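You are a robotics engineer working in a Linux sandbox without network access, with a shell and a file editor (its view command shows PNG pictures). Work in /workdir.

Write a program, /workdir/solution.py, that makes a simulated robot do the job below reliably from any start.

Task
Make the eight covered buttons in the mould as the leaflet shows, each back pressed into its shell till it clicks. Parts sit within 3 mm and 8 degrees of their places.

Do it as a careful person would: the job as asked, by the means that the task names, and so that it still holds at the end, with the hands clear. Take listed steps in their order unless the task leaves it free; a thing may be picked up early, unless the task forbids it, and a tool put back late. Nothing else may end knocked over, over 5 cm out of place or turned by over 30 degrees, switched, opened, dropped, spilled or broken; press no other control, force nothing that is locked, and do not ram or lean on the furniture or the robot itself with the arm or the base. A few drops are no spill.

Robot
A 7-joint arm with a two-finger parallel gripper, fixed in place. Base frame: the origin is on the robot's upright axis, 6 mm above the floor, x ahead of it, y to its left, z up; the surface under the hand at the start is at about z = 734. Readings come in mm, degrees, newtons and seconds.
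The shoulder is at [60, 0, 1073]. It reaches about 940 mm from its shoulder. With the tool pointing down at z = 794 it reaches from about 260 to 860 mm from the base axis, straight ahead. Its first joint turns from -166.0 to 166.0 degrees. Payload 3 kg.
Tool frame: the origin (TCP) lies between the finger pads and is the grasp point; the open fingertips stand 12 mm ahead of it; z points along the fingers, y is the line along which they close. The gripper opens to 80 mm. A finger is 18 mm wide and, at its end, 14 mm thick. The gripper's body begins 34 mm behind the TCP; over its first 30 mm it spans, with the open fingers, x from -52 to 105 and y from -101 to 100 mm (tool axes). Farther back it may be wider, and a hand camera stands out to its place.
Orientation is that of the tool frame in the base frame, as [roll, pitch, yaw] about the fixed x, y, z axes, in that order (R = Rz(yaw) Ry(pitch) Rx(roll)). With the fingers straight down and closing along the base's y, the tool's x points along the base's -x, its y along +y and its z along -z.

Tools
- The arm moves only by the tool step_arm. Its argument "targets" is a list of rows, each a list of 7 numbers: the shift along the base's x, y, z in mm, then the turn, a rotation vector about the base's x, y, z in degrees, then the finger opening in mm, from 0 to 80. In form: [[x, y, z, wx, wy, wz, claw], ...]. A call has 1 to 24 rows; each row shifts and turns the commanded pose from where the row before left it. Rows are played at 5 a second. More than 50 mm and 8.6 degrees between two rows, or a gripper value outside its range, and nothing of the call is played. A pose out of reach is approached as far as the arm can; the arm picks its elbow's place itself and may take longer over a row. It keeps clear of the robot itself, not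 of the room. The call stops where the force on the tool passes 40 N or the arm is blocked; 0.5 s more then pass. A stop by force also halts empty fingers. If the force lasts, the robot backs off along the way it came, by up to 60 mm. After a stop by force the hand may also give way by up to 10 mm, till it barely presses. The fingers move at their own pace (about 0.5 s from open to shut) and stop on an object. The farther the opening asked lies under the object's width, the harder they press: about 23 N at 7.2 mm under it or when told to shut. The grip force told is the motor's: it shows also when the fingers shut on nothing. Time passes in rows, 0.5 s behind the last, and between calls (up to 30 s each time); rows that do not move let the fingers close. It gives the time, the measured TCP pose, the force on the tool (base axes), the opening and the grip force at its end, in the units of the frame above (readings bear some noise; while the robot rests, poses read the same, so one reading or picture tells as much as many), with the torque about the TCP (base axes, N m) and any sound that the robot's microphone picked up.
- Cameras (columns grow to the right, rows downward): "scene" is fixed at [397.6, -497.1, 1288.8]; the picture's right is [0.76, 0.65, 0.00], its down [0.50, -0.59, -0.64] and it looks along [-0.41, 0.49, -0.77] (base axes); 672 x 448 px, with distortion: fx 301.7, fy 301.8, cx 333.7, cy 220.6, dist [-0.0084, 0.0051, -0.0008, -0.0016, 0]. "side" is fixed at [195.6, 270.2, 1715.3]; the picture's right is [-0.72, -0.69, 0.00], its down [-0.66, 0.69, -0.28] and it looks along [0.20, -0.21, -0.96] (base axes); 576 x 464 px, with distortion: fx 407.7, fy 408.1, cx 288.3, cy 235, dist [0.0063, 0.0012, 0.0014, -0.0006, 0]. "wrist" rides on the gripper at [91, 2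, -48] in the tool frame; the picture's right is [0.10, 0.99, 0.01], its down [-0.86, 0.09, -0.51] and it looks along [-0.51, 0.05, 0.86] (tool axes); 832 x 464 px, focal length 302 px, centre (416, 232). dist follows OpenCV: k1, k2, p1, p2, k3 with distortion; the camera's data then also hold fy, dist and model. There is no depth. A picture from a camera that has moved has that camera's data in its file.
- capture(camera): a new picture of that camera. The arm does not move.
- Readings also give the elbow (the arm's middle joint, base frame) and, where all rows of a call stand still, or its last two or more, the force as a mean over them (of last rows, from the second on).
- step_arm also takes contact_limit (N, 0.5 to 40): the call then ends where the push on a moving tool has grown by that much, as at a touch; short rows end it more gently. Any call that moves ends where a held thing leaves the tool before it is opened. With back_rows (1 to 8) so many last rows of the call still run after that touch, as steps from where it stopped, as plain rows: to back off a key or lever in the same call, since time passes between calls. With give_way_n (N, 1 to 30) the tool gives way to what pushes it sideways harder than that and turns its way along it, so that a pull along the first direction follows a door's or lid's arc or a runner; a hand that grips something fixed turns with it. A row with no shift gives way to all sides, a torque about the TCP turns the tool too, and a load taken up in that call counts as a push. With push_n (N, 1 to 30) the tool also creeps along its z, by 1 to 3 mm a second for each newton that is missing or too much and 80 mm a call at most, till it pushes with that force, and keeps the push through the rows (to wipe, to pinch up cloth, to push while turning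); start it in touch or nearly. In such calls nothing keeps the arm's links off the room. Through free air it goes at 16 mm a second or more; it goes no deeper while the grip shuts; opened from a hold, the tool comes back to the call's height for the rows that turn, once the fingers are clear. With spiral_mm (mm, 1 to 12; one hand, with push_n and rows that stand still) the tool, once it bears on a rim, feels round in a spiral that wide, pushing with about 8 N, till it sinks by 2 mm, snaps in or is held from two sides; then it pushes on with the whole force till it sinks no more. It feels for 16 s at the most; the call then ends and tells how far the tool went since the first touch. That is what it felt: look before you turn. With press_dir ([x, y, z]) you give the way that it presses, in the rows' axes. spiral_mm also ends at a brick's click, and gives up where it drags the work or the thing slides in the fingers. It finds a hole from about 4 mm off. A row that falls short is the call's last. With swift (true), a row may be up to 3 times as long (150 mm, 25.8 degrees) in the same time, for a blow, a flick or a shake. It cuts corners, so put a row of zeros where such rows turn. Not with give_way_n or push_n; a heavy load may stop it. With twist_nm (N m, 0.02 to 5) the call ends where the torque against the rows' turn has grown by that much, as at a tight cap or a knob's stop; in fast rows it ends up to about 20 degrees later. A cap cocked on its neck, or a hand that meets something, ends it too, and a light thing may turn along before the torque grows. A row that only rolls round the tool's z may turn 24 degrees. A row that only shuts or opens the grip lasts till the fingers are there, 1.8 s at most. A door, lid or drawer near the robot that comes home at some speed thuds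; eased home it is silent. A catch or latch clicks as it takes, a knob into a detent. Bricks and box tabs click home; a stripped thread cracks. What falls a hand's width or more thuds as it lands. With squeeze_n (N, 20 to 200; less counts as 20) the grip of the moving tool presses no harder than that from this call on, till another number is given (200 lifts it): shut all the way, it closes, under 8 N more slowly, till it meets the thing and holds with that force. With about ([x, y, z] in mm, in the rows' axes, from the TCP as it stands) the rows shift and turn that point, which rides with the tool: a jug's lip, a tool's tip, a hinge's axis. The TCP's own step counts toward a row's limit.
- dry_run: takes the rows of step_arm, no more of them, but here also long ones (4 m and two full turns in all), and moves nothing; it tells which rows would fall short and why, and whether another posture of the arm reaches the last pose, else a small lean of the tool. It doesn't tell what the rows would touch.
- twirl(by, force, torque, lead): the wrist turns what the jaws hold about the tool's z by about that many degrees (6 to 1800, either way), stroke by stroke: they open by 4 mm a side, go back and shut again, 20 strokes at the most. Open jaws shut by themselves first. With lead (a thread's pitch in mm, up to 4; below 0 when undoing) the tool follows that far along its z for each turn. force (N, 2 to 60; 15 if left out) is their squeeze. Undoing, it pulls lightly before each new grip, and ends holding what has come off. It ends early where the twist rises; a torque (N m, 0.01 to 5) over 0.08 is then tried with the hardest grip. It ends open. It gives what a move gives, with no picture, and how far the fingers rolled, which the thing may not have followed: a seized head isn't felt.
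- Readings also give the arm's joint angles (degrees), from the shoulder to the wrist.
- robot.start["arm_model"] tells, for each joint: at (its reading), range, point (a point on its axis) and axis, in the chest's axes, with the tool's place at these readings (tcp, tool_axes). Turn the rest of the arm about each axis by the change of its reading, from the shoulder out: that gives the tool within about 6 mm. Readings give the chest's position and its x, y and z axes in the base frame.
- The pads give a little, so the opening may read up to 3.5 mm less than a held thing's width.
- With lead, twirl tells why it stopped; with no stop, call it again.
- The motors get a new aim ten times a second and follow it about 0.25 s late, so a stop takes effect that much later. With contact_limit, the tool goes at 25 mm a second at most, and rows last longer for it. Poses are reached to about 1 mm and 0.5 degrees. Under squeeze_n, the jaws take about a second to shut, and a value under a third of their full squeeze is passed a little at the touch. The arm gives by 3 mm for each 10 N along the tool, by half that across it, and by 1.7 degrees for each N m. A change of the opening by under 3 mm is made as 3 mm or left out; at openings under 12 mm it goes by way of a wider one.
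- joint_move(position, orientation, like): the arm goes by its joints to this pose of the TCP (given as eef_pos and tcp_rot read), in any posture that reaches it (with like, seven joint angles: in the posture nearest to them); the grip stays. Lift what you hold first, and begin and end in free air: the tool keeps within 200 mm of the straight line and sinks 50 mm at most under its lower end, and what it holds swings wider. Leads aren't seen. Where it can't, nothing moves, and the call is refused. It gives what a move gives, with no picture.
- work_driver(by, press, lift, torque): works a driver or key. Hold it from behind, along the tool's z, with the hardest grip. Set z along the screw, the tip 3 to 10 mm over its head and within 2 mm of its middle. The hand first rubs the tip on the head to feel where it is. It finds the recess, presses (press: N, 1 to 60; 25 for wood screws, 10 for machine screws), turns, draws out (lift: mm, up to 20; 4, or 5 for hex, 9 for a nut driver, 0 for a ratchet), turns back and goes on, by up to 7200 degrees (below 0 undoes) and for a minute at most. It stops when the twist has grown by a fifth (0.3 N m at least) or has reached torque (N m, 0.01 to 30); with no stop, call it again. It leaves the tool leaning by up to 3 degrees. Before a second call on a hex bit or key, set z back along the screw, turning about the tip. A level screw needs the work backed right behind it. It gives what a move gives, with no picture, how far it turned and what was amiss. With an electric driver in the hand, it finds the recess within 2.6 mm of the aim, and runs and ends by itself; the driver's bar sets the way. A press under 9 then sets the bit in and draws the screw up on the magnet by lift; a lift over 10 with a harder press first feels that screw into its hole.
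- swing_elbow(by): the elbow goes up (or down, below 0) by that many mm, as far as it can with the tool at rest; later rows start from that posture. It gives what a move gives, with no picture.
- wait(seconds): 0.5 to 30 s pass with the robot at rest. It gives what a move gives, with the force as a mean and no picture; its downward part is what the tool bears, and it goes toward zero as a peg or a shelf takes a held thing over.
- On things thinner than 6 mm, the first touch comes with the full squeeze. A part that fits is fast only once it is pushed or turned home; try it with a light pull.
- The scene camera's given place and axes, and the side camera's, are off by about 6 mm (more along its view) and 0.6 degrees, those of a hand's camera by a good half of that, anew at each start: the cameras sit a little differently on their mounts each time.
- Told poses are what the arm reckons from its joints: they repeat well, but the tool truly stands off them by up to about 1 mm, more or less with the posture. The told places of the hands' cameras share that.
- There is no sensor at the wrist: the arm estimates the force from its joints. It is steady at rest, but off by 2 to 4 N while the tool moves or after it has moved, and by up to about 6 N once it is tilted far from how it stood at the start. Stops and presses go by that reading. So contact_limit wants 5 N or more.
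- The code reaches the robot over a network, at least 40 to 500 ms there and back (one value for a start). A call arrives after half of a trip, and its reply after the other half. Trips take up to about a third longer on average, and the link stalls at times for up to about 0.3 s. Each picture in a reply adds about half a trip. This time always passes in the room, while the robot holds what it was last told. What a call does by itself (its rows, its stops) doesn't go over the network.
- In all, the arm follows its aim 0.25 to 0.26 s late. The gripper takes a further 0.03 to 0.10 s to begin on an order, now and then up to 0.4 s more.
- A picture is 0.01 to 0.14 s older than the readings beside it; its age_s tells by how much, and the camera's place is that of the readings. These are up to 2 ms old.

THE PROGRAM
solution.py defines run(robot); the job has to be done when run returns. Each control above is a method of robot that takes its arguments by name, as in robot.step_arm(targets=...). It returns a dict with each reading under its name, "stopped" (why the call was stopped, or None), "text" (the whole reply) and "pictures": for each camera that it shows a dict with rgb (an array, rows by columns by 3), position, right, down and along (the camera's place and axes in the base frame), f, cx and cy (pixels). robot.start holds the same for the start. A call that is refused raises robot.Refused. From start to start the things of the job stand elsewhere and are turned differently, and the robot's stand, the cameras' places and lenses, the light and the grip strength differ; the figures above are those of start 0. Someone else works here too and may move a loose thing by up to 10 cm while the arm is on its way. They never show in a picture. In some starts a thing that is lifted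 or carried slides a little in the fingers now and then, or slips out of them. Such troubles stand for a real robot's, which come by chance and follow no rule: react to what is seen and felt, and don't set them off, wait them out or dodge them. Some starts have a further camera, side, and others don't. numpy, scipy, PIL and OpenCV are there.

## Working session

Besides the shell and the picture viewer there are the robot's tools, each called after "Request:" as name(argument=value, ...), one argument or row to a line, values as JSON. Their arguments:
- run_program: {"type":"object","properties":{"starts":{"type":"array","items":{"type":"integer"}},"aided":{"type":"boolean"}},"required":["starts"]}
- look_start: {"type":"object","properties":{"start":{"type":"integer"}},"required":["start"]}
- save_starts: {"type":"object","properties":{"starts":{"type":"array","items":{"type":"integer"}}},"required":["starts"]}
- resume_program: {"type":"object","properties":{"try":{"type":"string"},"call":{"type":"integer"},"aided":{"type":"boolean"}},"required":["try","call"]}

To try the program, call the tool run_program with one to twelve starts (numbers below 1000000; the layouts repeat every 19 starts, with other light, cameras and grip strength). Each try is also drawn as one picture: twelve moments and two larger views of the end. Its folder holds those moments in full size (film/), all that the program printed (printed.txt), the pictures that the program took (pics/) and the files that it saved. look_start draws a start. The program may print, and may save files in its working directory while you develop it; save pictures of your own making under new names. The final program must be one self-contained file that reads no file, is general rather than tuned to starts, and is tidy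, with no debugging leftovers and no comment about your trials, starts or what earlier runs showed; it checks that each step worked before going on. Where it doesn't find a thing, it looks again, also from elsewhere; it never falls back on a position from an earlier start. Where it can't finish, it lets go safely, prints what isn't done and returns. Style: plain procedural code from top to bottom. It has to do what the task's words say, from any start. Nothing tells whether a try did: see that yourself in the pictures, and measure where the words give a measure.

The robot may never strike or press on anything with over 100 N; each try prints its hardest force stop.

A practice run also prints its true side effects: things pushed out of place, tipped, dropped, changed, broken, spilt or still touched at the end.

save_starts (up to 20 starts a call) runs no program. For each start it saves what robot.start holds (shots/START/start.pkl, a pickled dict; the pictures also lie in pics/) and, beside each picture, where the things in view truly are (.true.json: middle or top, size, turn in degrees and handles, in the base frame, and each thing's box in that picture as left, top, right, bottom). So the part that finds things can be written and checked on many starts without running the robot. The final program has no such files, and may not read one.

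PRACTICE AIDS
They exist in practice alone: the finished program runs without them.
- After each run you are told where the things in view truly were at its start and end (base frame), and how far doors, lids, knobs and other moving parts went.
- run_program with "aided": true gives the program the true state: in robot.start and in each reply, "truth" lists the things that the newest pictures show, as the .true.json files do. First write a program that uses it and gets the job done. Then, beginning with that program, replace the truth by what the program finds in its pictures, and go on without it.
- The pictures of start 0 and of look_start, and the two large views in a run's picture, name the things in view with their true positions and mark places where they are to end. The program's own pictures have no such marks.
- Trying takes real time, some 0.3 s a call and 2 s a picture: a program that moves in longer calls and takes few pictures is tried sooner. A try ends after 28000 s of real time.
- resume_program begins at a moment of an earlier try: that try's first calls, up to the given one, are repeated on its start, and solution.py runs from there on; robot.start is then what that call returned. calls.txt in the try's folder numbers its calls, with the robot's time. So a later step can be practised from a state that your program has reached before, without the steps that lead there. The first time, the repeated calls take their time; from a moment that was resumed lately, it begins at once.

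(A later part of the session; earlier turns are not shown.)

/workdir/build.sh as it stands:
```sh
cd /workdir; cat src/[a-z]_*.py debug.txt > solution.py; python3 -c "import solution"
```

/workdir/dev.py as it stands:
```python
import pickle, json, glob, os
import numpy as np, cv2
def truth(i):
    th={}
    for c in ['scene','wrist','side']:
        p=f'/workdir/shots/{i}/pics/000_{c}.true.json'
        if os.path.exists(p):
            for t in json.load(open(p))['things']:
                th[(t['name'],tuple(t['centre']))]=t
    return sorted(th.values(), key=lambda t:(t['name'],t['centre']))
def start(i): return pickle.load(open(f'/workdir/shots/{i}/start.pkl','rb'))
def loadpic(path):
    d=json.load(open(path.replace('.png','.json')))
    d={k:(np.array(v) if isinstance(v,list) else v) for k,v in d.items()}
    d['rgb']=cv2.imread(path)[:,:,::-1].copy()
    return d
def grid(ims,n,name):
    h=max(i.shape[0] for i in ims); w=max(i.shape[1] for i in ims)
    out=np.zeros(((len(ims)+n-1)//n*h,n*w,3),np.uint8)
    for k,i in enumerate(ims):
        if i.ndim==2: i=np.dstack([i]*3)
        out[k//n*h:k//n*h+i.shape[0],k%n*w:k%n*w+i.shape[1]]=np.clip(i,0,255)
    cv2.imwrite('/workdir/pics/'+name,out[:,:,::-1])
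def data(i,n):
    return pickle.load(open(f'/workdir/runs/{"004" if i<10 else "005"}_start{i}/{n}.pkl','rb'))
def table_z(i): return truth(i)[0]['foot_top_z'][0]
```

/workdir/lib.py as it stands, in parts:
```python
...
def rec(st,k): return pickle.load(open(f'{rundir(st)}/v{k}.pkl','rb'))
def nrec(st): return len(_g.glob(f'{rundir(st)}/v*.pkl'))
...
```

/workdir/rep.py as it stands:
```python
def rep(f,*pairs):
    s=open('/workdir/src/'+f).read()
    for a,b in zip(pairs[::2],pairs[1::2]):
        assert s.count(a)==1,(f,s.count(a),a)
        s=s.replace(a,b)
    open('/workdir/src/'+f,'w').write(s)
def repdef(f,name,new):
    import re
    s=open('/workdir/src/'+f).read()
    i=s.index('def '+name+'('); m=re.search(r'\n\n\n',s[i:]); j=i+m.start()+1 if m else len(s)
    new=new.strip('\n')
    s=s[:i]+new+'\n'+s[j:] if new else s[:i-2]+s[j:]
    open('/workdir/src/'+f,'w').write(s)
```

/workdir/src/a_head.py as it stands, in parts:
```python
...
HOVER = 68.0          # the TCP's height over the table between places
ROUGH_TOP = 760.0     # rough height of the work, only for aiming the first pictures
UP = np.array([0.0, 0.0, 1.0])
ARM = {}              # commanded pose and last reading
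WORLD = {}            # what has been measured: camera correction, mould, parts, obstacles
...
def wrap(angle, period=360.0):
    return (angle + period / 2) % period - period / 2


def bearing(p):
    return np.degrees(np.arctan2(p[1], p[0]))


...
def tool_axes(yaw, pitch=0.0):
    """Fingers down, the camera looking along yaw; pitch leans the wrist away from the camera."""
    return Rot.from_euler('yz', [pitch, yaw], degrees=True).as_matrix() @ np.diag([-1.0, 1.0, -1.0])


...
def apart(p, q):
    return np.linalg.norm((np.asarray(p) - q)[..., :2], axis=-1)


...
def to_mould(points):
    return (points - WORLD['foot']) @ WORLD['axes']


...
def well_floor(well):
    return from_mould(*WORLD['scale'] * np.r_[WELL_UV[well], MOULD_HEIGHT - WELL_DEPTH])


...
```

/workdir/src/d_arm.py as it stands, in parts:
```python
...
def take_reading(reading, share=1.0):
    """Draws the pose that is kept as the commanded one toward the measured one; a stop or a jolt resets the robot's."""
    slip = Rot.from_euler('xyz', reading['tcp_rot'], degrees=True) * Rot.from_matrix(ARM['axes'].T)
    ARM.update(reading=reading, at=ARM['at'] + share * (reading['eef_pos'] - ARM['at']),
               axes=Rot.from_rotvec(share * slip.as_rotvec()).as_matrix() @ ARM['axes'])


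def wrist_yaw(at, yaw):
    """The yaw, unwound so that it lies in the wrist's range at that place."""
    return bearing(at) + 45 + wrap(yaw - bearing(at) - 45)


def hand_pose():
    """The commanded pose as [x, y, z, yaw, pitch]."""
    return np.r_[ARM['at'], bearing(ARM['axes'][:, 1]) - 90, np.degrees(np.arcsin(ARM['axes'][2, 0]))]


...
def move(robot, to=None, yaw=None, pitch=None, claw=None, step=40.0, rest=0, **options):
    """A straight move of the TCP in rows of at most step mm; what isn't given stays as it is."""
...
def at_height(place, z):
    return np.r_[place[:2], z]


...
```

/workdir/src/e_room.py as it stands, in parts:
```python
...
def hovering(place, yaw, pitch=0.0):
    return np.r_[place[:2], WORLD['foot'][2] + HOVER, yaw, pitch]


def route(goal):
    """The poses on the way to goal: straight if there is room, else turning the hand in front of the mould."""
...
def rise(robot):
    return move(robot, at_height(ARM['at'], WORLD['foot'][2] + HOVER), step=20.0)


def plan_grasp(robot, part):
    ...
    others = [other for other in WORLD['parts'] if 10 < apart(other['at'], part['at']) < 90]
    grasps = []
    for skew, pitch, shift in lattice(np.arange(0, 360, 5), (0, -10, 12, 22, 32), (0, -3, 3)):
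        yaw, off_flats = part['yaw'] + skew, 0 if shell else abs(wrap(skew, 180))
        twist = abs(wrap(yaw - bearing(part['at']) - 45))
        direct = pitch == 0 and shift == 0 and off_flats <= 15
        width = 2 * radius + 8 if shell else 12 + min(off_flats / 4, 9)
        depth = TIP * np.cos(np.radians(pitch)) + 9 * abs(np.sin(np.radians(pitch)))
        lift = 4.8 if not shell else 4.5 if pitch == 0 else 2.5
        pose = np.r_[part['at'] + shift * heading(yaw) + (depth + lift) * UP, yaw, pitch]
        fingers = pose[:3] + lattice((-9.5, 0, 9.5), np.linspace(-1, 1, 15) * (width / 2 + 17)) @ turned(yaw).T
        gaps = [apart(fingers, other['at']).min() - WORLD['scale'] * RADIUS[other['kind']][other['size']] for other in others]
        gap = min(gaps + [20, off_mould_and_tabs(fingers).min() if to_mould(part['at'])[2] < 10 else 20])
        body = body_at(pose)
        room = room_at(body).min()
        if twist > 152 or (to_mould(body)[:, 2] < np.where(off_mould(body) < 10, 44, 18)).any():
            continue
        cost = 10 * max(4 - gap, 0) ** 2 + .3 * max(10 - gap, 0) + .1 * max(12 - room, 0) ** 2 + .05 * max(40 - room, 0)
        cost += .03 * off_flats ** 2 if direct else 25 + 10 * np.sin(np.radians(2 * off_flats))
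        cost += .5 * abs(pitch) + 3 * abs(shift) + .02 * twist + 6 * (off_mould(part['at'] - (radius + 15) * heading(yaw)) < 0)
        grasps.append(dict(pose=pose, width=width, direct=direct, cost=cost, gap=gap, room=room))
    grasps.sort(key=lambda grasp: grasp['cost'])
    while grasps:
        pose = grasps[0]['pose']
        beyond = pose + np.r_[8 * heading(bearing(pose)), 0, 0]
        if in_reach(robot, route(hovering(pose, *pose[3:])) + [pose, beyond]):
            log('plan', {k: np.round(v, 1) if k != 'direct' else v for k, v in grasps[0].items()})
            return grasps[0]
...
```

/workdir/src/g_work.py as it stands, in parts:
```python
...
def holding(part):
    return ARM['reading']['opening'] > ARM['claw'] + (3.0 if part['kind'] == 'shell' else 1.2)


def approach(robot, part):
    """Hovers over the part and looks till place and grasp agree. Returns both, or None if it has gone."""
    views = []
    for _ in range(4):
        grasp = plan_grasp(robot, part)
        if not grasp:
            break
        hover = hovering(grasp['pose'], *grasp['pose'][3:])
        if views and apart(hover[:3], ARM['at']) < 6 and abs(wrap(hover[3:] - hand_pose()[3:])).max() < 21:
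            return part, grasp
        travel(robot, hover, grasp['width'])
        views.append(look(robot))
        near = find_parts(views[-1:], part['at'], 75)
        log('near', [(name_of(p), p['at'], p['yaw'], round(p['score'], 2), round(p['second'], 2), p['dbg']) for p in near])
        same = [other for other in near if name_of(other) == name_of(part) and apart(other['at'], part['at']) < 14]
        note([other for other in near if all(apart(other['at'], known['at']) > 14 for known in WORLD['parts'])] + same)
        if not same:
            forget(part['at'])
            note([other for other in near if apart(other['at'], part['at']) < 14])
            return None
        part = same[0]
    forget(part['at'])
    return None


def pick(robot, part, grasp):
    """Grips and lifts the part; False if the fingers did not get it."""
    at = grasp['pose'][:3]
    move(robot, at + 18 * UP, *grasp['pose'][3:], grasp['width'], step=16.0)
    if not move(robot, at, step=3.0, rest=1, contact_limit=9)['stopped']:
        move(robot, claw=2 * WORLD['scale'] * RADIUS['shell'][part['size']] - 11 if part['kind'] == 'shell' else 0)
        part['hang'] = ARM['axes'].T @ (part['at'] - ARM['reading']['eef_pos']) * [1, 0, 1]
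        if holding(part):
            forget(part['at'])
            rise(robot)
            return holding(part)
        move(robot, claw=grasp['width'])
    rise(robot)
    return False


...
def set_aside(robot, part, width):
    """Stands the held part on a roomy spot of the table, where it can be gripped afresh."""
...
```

View /workdir/pics/t.png

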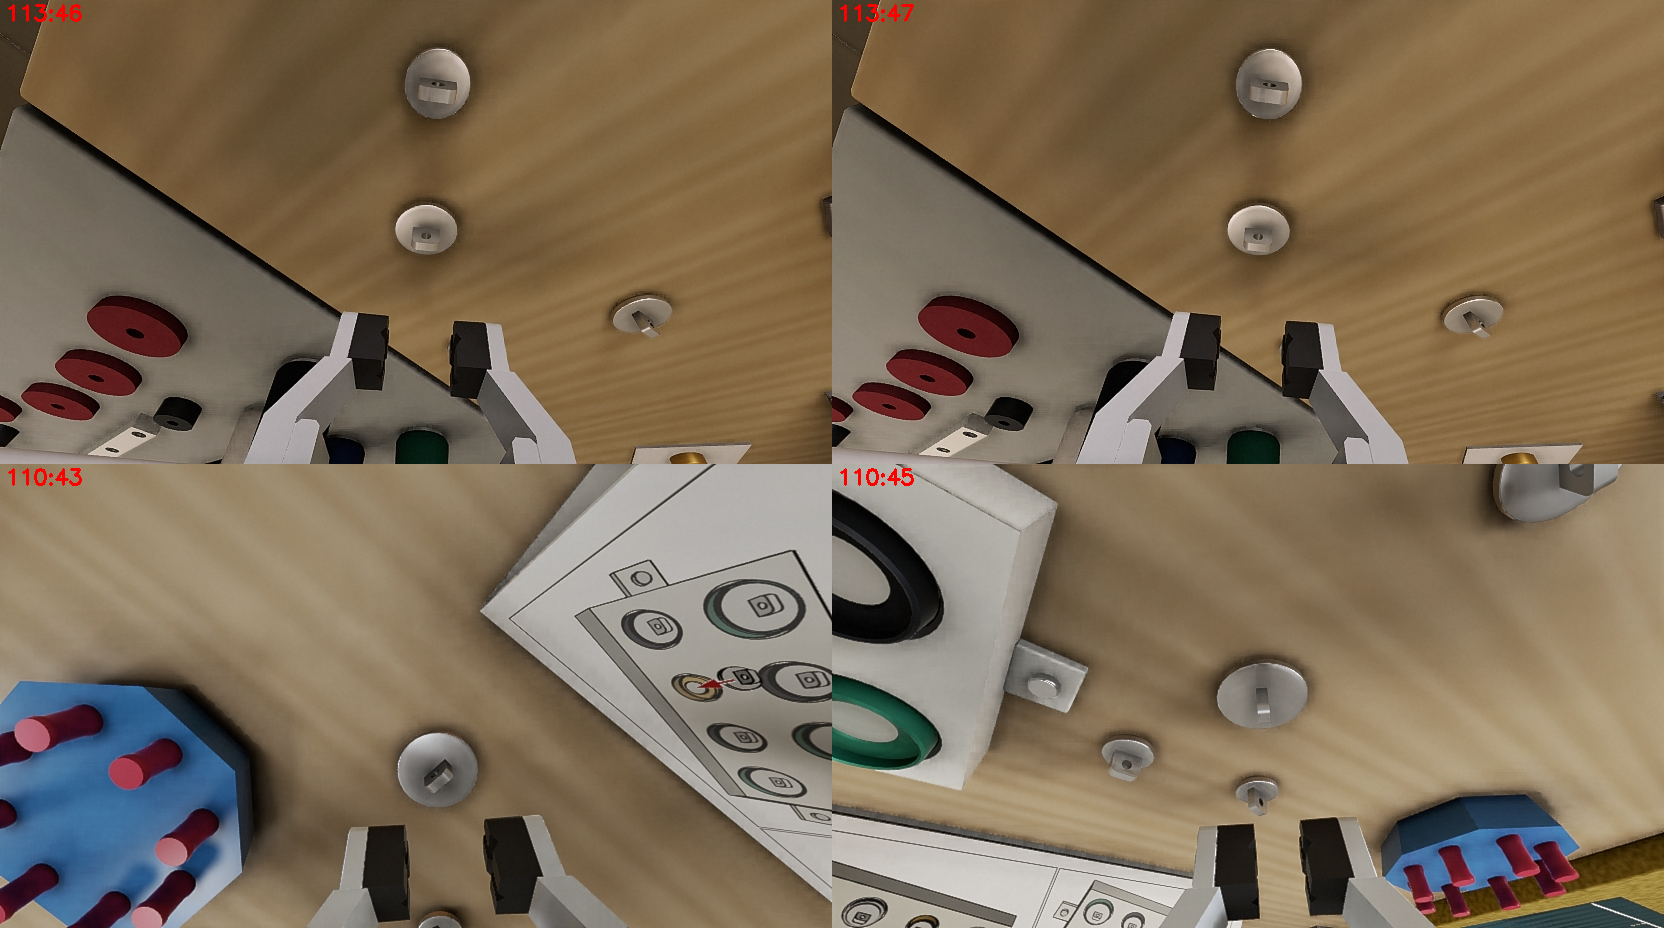

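```bash
cd /workdir && cat > solution.py <<'E'
def run(robot):
    z=robot.start['eef_pos'][2]; print(robot.start['eef_pos'])
    r=robot.step_arm(targets=[[0,0,-3,0,0,0,21]]*5+[[0,0,0,0,0,0,21]]*3)
    for i in range(16):
        r=robot.step_arm(targets=[[0,0,-.4,0,0,0,21]]+[[0,0,0,0,0,0,21]]*10)
        print(r['eef_pos'],r['wrist_force'],r['stopped'] and r['stopped'][:80])
E
cat > kin.py <<'E'
from lib import *
M=start(0)['arm_model']
def fk(q):
    P=np.array(M['point'],float); A=np.array(M['axis'],float); t=np.array(M['tcp'],float); T=np.array(M['tool_axes'],float).T
    for i in range(7):
        R=Rot.from_rotvec(A[i]/np.linalg.norm(A[i])*(q[i]-M['at'][i]),degrees=True).as_matrix(); p=P[i].copy()
        P[i+1:]=(P[i+1:]-p)@R.T+p; A[i+1:]=A[i+1:]@R.T; t=R@(t-p)+p; T=R@T
    return t+[0,0,1073],T,P+[0,0,1073]
if __name__=='__main__':
  for z in (752,765,815,960):
    out=[]
    for r in (260,300,340,400,460,520,600,700):
        row=[]
        for pitch in (0,-10,-22):
            def f(x):
                t,T,_=fk([0,x[0],0,x[1],0,x[2],0]); return np.r_[t-[r,0,z],100*(T[:,2]-tool_axes(0,pitch)[:,2])]
            x=least_squares(f,[10,140,20]).x; row.append(f'{x[1]:.0f}/{x[2]:.0f}')
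        out.append(f'{r}: '+' '.join(row))
    print(z,' | '.join(out))
  print(tool_axes(0,20)[:,2])
  rr=[np.hypot(*t['centre'][:2]) for i in range(19) for t in truth(i)]; print(np.sort(rr)[:20].round(), np.sort(rr)[-10:].round())
E
python3 kin.py
```

```text
752 260: 183/-22 184/-46 231/35 | 300: 178/-15 180/-36 180/-63 | 340: 172/-9 175/-28 176/-54 | 400: 163/-2 167/-19 169/-42 | 460: 153/5 157/-12 160/-33 | 520: 142/11 147/-5 151/-25 | 600: 127/20 132/4 137/-15 | 700: 104/32 111/16 118/-3
765 260: 185/-18 186/-42 229/35 | 300: 179/-11 182/-33 182/-61 | 340: 173/-6 177/-25 178/-51 | 400: 164/1 168/-17 170/-40 | 460: 153/7 158/-10 162/-31 | 520: 143/13 148/-3 152/-23 | 600: 127/21 133/6 138/-14 | 700: 105/33 112/17 118/-2
815 260: 190/4 194/-18 220/34 | 300: 183/5 188/-15 189/-45 | 340: 176/7 181/-11 184/-38 | 400: 166/11 171/-6 175/-29 | 460: 156/15 161/-1 166/-22 | 520: 145/20 150/4 156/-16 | 600: 129/27 135/11 141/-8 | 700: 106/37 114/22 121/3
960 260: 186/65 220/158 207/-79 | 300: 180/54 187/48 217/125 | 340: 174/48 181/38 189/26 | 400: 164/43 171/31 179/14 | 460: 154/42 161/28 168/11 | 520: 143/42 150/28 158/10 | 600: 127/46 135/31 143/13 | 700: 105/53 114/38 123/19
[-0.34  0.   -0.94]
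[264. 300. 301. 311. 318. 322. 322. 329. 334. 336. 337. 337. 343. 352. 354. 356. 359. 362. 363. 364.] [786. 788. 788. 796. 812. 812. 817. 830. 848. 889.]
```

Request:
resume_program(
  try="011_start113",
  call=258,
)

```text
start 113: the program ran to its end; ended at 437 s after 17 calls; force stops 0; side effects: cb back is still touched; picture: runs/012_start113/film.png
truly, at the start (base frame, mm): large button shell middle [420.0, 228.0, 740.0], turned -59.0 degrees; medium button shell middle [697.0, 416.0, 740.0], turned -93.0 degrees; large button shell middle [386.0, 288.0, 740.0], turned -119.0 degrees; small button shell middle [411.0, 359.0, 740.0], turned -126.0 degrees; medium button shell middle [481.0, -90.0, 740.0], turned -108.0 degrees; small button shell middle [605.0, 269.0, 740.0], turned -125.0 degrees; medium button shell middle [351.0, -192.0, 740.0], turned -80.0 degrees; large button shell middle [530.0, 363.0, 740.0], turned -101.0 degrees; large button back middle [460.0, 102.0, 742.0], turned 158.0 degrees; medium button back middle [464.0, -176.0, 742.0], turned -134.0 degrees; large button back middle [597.0, -58.0, 742.0], turned 177.0 degrees; small button back middle [417.0, -134.0, 742.0], turned -135.0 degrees; medium button back middle [579.0, -118.0, 742.0], turned 15.0 degrees; small button back middle [513.0, 316.0, 742.0], turned 144.0 degrees; medium button back middle [556.0, -212.0, 742.0], turned -96.0 degrees; large button back middle [641.0, 200.0, 742.0], turned -156.0 degrees
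truly, at the end (base frame, mm): large button shell middle [582.0, 193.0, 754.0], turned -102.0 degrees; medium button shell middle [526.0, 73.0, 754.0], turned -7.0 degrees; large button shell middle [587.0, 74.0, 754.0], turned 113.0 degrees; small button shell middle [524.0, 132.0, 754.0], turned 122.0 degrees; medium button shell middle [584.0, 134.0, 754.0], turned -96.0 degrees; small button shell middle [588.0, 15.0, 754.0], turned -77.0 degrees; medium button shell middle [522.0, 192.0, 754.0], turned -49.0 degrees; large button shell middle [529.0, 13.0, 754.0], turned -133.0 degrees; large button back middle [529.0, 13.0, 763.0], turned 92.0 degrees; medium button back middle [464.0, -176.0, 741.0], turned -134.0 degrees; large button back middle [587.0, 74.0, 763.0], turned -88.0 degrees; small button back middle [417.0, -134.0, 742.0], turned -135.0 degrees; medium button back middle [579.0, -118.0, 742.0], turned 15.0 degrees; small button back middle [513.0, 316.0, 742.0], turned 144.0 degrees; medium button back middle [556.0, -212.0, 742.0], turned -96.0 degrees; large button back middle [582.0, 193.0, 763.0], turned -88.0 degrees
[464.9, -176.3, 769.6]
[464.8, -176.5, 754.4] [-3.1, 0.5, -0.2] None
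[464.7, -176.4, 753.4] [-2.8, 0.6, -0.2] None
[464.7, -176.3, 753.4] [-2.8, 0.7, -0.2] None
[464.7, -176.4, 753.4] [-2.8, 0.9, -0.2] None
[464.8, -176.5, 752.4] [-2.8, 0.5, 0.2] None
[464.8, -176.5, 752.4] [-2.7, 0.5, 0.2] None
[464.6, -176.4, 751.2] [-2.9, 0.5, -0.1] None
[464.6, -176.4, 751.2] [-2.9, 0.4, 0.0] None
[464.6, -176.4, 751.2] [-2.9, 0.2, -0.1] None
[464.7, -176.4, 750.8] [-2.4, 0.2, 2.0] None
[464.7, -176.4, 750.8] [-2.3, 0.3, 2.0] None
[464.7, -176.4, 750.8] [-2.3, 0.3, 2.0] None
[464.5, -176.8, 750.8] [-3.2, 0.3, 5.6] None
[464.5, -176.8, 750.8] [-3.1, 0.2, 5.5] None
[464.5, -176.8, 750.8] [-3.4, 0.2, 5.6] None
[464.5, -176.8, 750.8] [-4.0, 1.3, 8.2] None
```

```bash
cd /workdir && cat > jumps.py <<'E'
import sys
from lib import *
for st in map(int,sys.argv[1:]):
    known=[]
    for k in range(1,nrec(st)+1):
        d=rec(st,k); tcp=np.array(d['reading']['eef_pos']); W=d['world']
        for t in d['truth'] or []:
            c=np.array(t['centre'])
            if np.linalg.norm(c-tcp)<30: continue
            if any(n==t['name'] and np.linalg.norm(c-p)<2.5 for n,p in known): continue
            known.append((t['name'],c))
            if k>7:
                WORLD.update(W); m=to_mould(c); w=min(apart(c,well_floor(i)) for i in range(8))
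                exp=(19.5 if 'shell' in t['name'] else 28.3)*W['scale']
                if w>1.6 or abs(m[2]-exp)>1.3: print(st,k,t['name'],c,m.round(1),'well dist',round(w,1),t.get('size'))
E
python3 jumps.py 105 106 107 108 109 110 111 112 114; rm -rf runs/012_start113; python3 jumps.py 113; python3 -c "
from lib import *
print(rec(109,20)['truth'][0])"
```

```text
105 34 small button shell [251. 654. 753.] [ -9.5 201.1   5.7] well dist 110.2 [28.0, 28.0, 12.0]
105 39 large button back [380. 321. 755.] [-110.1 -141.5    7.7] well dist 92.9 [36.0, 36.0, 15.0]
105 45 large button back [209. 545. 755.] [-109.2  140.3    7.7] well dist 91.4 [36.0, 36.0, 15.0]
105 52 large button back [385. 314. 755.] [-110.4 -150.1    7.7] well dist 97.9 [36.0, 36.0, 15.0]
105 55 large button back [258. 645. 755.] [ -9.5 189.7   7.7] well dist 99.1 [36.0, 36.0, 15.0]
105 67 medium button back [233. 612. 755.] [-49.4 178.8   7.7] well dist 87.7 [30.0, 30.0, 15.0]
105 71 medium button back [557. 370. 755.] [  60.1 -210.5    7.7] well dist 121.1 [30.0, 30.0, 15.0]
105 73 medium button back [257. 644. 755.] [-10.9 189.5   7.7] well dist 98.6 [30.0, 30.0, 15.0]
106 17 large button shell [491. 464. 754.] [-50.2 179.7   6.2] well dist 87.7 [41.0, 41.0, 12.0]
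106 24 medium button shell [494. 496. 754.] [-39.6 210.1   6.2] well dist 116.3 [35.0, 35.0, 12.0]
106 44 large button back [524. 122. 755.] [ -99.6 -160.3    7.2] well dist 95.2 [37.0, 37.0, 16.0]
106 63 small button back [440. 420. 755.] [-110.2  149.1    7.2] well dist 96.2 [24.0, 24.0, 16.0]
106 64 small button back [528.  51. 755.] [-112.7 -230.2    7.2] well dist 158.6 [24.0, 24.0, 16.0]
107 40 large button back [546. -72. 756.] [ 19.6 200.8   7.5] well dist 107.2 [37.0, 37.0, 16.0]
107 48 medium button back [ 255. -307.  756.] [-109.1 -150.5    7.5] well dist 95.9 [30.0, 30.0, 16.0]
107 49 medium button back [417. -31. 756.] [-112.2  169.6    7.5] well dist 110.4 [30.0, 30.0, 16.0]
107 60 small button back [ 220. -367.  756.] [-108.3 -219.9    7.5] well dist 147.3 [24.0, 24.0, 16.0]
107 63 small button back [409. -50. 756.] [-109.3  149.2    7.5] well dist 95.3 [24.0, 24.0, 16.0]
107 68 small button back [ 376. -414.  756.] [  49.7 -180.     7.5] well dist 87.7 [24.0, 24.0, 16.0]
108 37 large button back [ 351. -297.  755.] [ -49.5 -180.9    6.2] well dist 102.5 [32.0, 32.0, 13.0]
108 45 large button back [608. -35. 755.] [ 20.3 179.4   6.2] well dist 98.8 [32.0, 32.0, 13.0]
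108 59 small button back [443. -54. 755.] [-106.8   72.6    6.2] well dist 80.3 [20.0, 20.0, 13.0]
108 61 small button back [438. -55. 755.] [-110.4   69.     6.2] well dist 84.3 [20.0, 20.0, 13.0]
109 37 large button back [382. 187. 754.] [-109.5 -100.     6.1] well dist 83.1 [33.0, 33.0, 14.0]
109 44 large button back [232. 434. 754.] [-109.8  188.9    6.1] well dist 133.2 [33.0, 33.0, 14.0]
109 54 medium button back [474. 149. 754.] [ -50.5 -180.2    6.1] well dist 98.9 [27.0, 27.0, 14.0]
110 37 large button back [423. 197. 753.] [-70.2 199.6   7.4] well dist 116.2 [35.0, 35.0, 15.0]
110 44 large button back [456. 196. 753.] [-37.4 202.8   7.4] well dist 112.6 [35.0, 35.0, 15.0]
110 46 large button back [452. 194. 753.] [-41.1 200.3   7.4] well dist 110.4 [35.0, 35.0, 15.0]
111 13 large button shell [435. 309. 749.] [-107.   -47.9    4.9] well dist 82.6 [35.0, 35.0, 10.0]
111 16 medium button shell [209. 523. 749.] [-49.  257.9   4.9] well dist 178.3 [30.0, 30.0, 10.0]
111 18 large button shell [489. 435. 762.] [ 28.2 -25.3  17.9] well dist 2.1 [35.0, 35.0, 10.0]
111 23 medium button shell [218. 449. 749.] [-106.4  210.3    4.9] well dist 151.8 [30.0, 30.0, 10.0]
111 32 medium button shell [444. 464. 762.] [28.3 28.3 17.9] well dist 1.8 [30.0, 30.0, 10.0]
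111 46 large button back [536. 242. 751.] [-108.8 -169.1    6.9] well dist 120.2 [32.0, 32.0, 14.0]
112 23 medium button shell [356.  58. 736.] [-110.9  -30.1    4.7] well dist 83.6 [30.0, 30.0, 10.0]
112 54 medium button back [ 538. -133.  738.] [  79.3 -212.9    6.7] well dist 140.8 [26.0, 26.0, 14.0]
114 13 large button shell [ 381. -211.  740.] [ -51.6 -182.1    5.4] well dist 101.3 [36.0, 36.0, 11.0]
114 60 medium button back [354. 174. 741.] [-109.6  199.4    6.4] well dist 141.7 [27.0, 27.0, 14.0]
114 77 medium button back [ 450. -255.  741.] [  20.7 -220.4    6.4] well dist 137.0 [27.0, 27.0, 14.0]
113 25 medium button shell [447. -21. 740.] [-112.7 -120.     5.2] well dist 88.3 [33.0, 33.0, 11.0]
113 65 medium button back [ 494. -119.  742.] [ -69.3 -219.6    7.2] well dist 136.0 [29.0, 29.0, 15.0]
{'name': 'large button shell', 'centre': [404.0, 416.0, 766.0], 'size': [37.0, 37.0, 11.0], 'yaw': 162.0, 'tilt': 0, 'foot_top_z': [761.0, 772.0]}
```

```bash
cd /workdir && python3 - <<'E'
from rep import *
rep('e_room.py',"lift = 4.8 if not shell","lift = 5.8 if not shell",
"""        cost += .5 * abs(pitch)""","""        cost -= 20 * is_over(pose)
        cost += .5 * abs(pitch)""")
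repdef('e_room.py','travel','''
def is_over(pose):
    return apart(pose[:3], ARM['at']) < 6 and abs(wrap(pose[3:] - hand_pose()[3:])).max() < 21


def unfold_wrist(robot):
    """Near the base the wrist can fold over and lose its range; this brings it back, high above the table."""
    pose = hand_pose()
    move(robot, at_height(pose, WORLD['foot'][2] + SURVEY))
    log('UNFOLD', ARM['reading']['joint angles'])
    take_reading(robot.joint_move(position=at_height(pose, WORLD['foot'][2] + SURVEY).tolist(),
                                  orientation=Rot.from_matrix(tool_axes(*pose[3:])).as_euler('xyz', degrees=True).tolist(),
                                  like=[bearing(pose), 0, 0, 150, 0, 40, bearing(pose) - wrist_yaw(pose, pose[3])]))
    log('UNFOLDED', ARM['reading']['joint angles'], ARM['reading']['text'][:200])


def travel(robot, goal, claw=None):
    """Goes to goal; False if the arm was stopped on the way."""
    for pose in route(goal):
        reading = move(robot, pose[:3], *pose[3:], claw)
        if abs(reading['joint angles'][4]) > 100 and not reading['stopped']:
            unfold_wrist(robot)
            reading = move(robot, pose[:3], *pose[3:])
        if reading['stopped']:
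            return False
    return True
''')
rep('a_head.py',"ROUGH_TOP = ","SURVEY = 215.0        # and for pictures of the whole table\nROUGH_TOP = ")
s=open('src/f_setup.py').read().replace(' 215)',' SURVEY)'); open('src/f_setup.py','w').write(s)
rep('g_work.py',"""        hover = hovering(grasp['pose'], *grasp['pose'][3:])
        if views and apart(hover[:3], ARM['at']) < 6 and abs(wrap(hover[3:] - hand_pose()[3:])).max() < 21:
            return part, grasp
        travel(robot, hover, grasp['width'])""","""        if views and is_over(grasp['pose']):
            return part, grasp
        travel(robot, hovering(grasp['pose'], *grasp['pose'][3:]), grasp['width'])""",
"""        if not same:
""","""        if not same:
            log('GONE')
""",
"""            return holding(part)
        move(robot, claw=grasp['width'])
    rise(robot)""","""            if not holding(part): log('LOST at lift')
            return holding(part)
        move(robot, claw=grasp['width'])
    log('MISSED')
    rise(robot)""",
"""    if holding(part):
        set_aside(""","""    if holding(part):
        log('ASIDE', grasp['direct'], ARM['reading']['opening'])
        set_aside(""")
E
sh build.sh
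cat > ev.sh <<'E'
for s in "$@"; do d=$(ls -d runs/*_start$s | tail -1); echo "== $s $(grep -c 'ASIDE False' $d/log.txt) asides; $(grep -c unreachable $d/log.txt) unreach"; grep -E "LOST|STOP|GONE|MISSED|UNFOLD|ASIDE True|ODD|thud|'clicked': False.*\} [0-9]{3}" $d/log.txt | sed "s/{'stops so far[^}]*}//" | cut -c1-200 | head -${N:-8}; done
E
```

```text
(no output)
```

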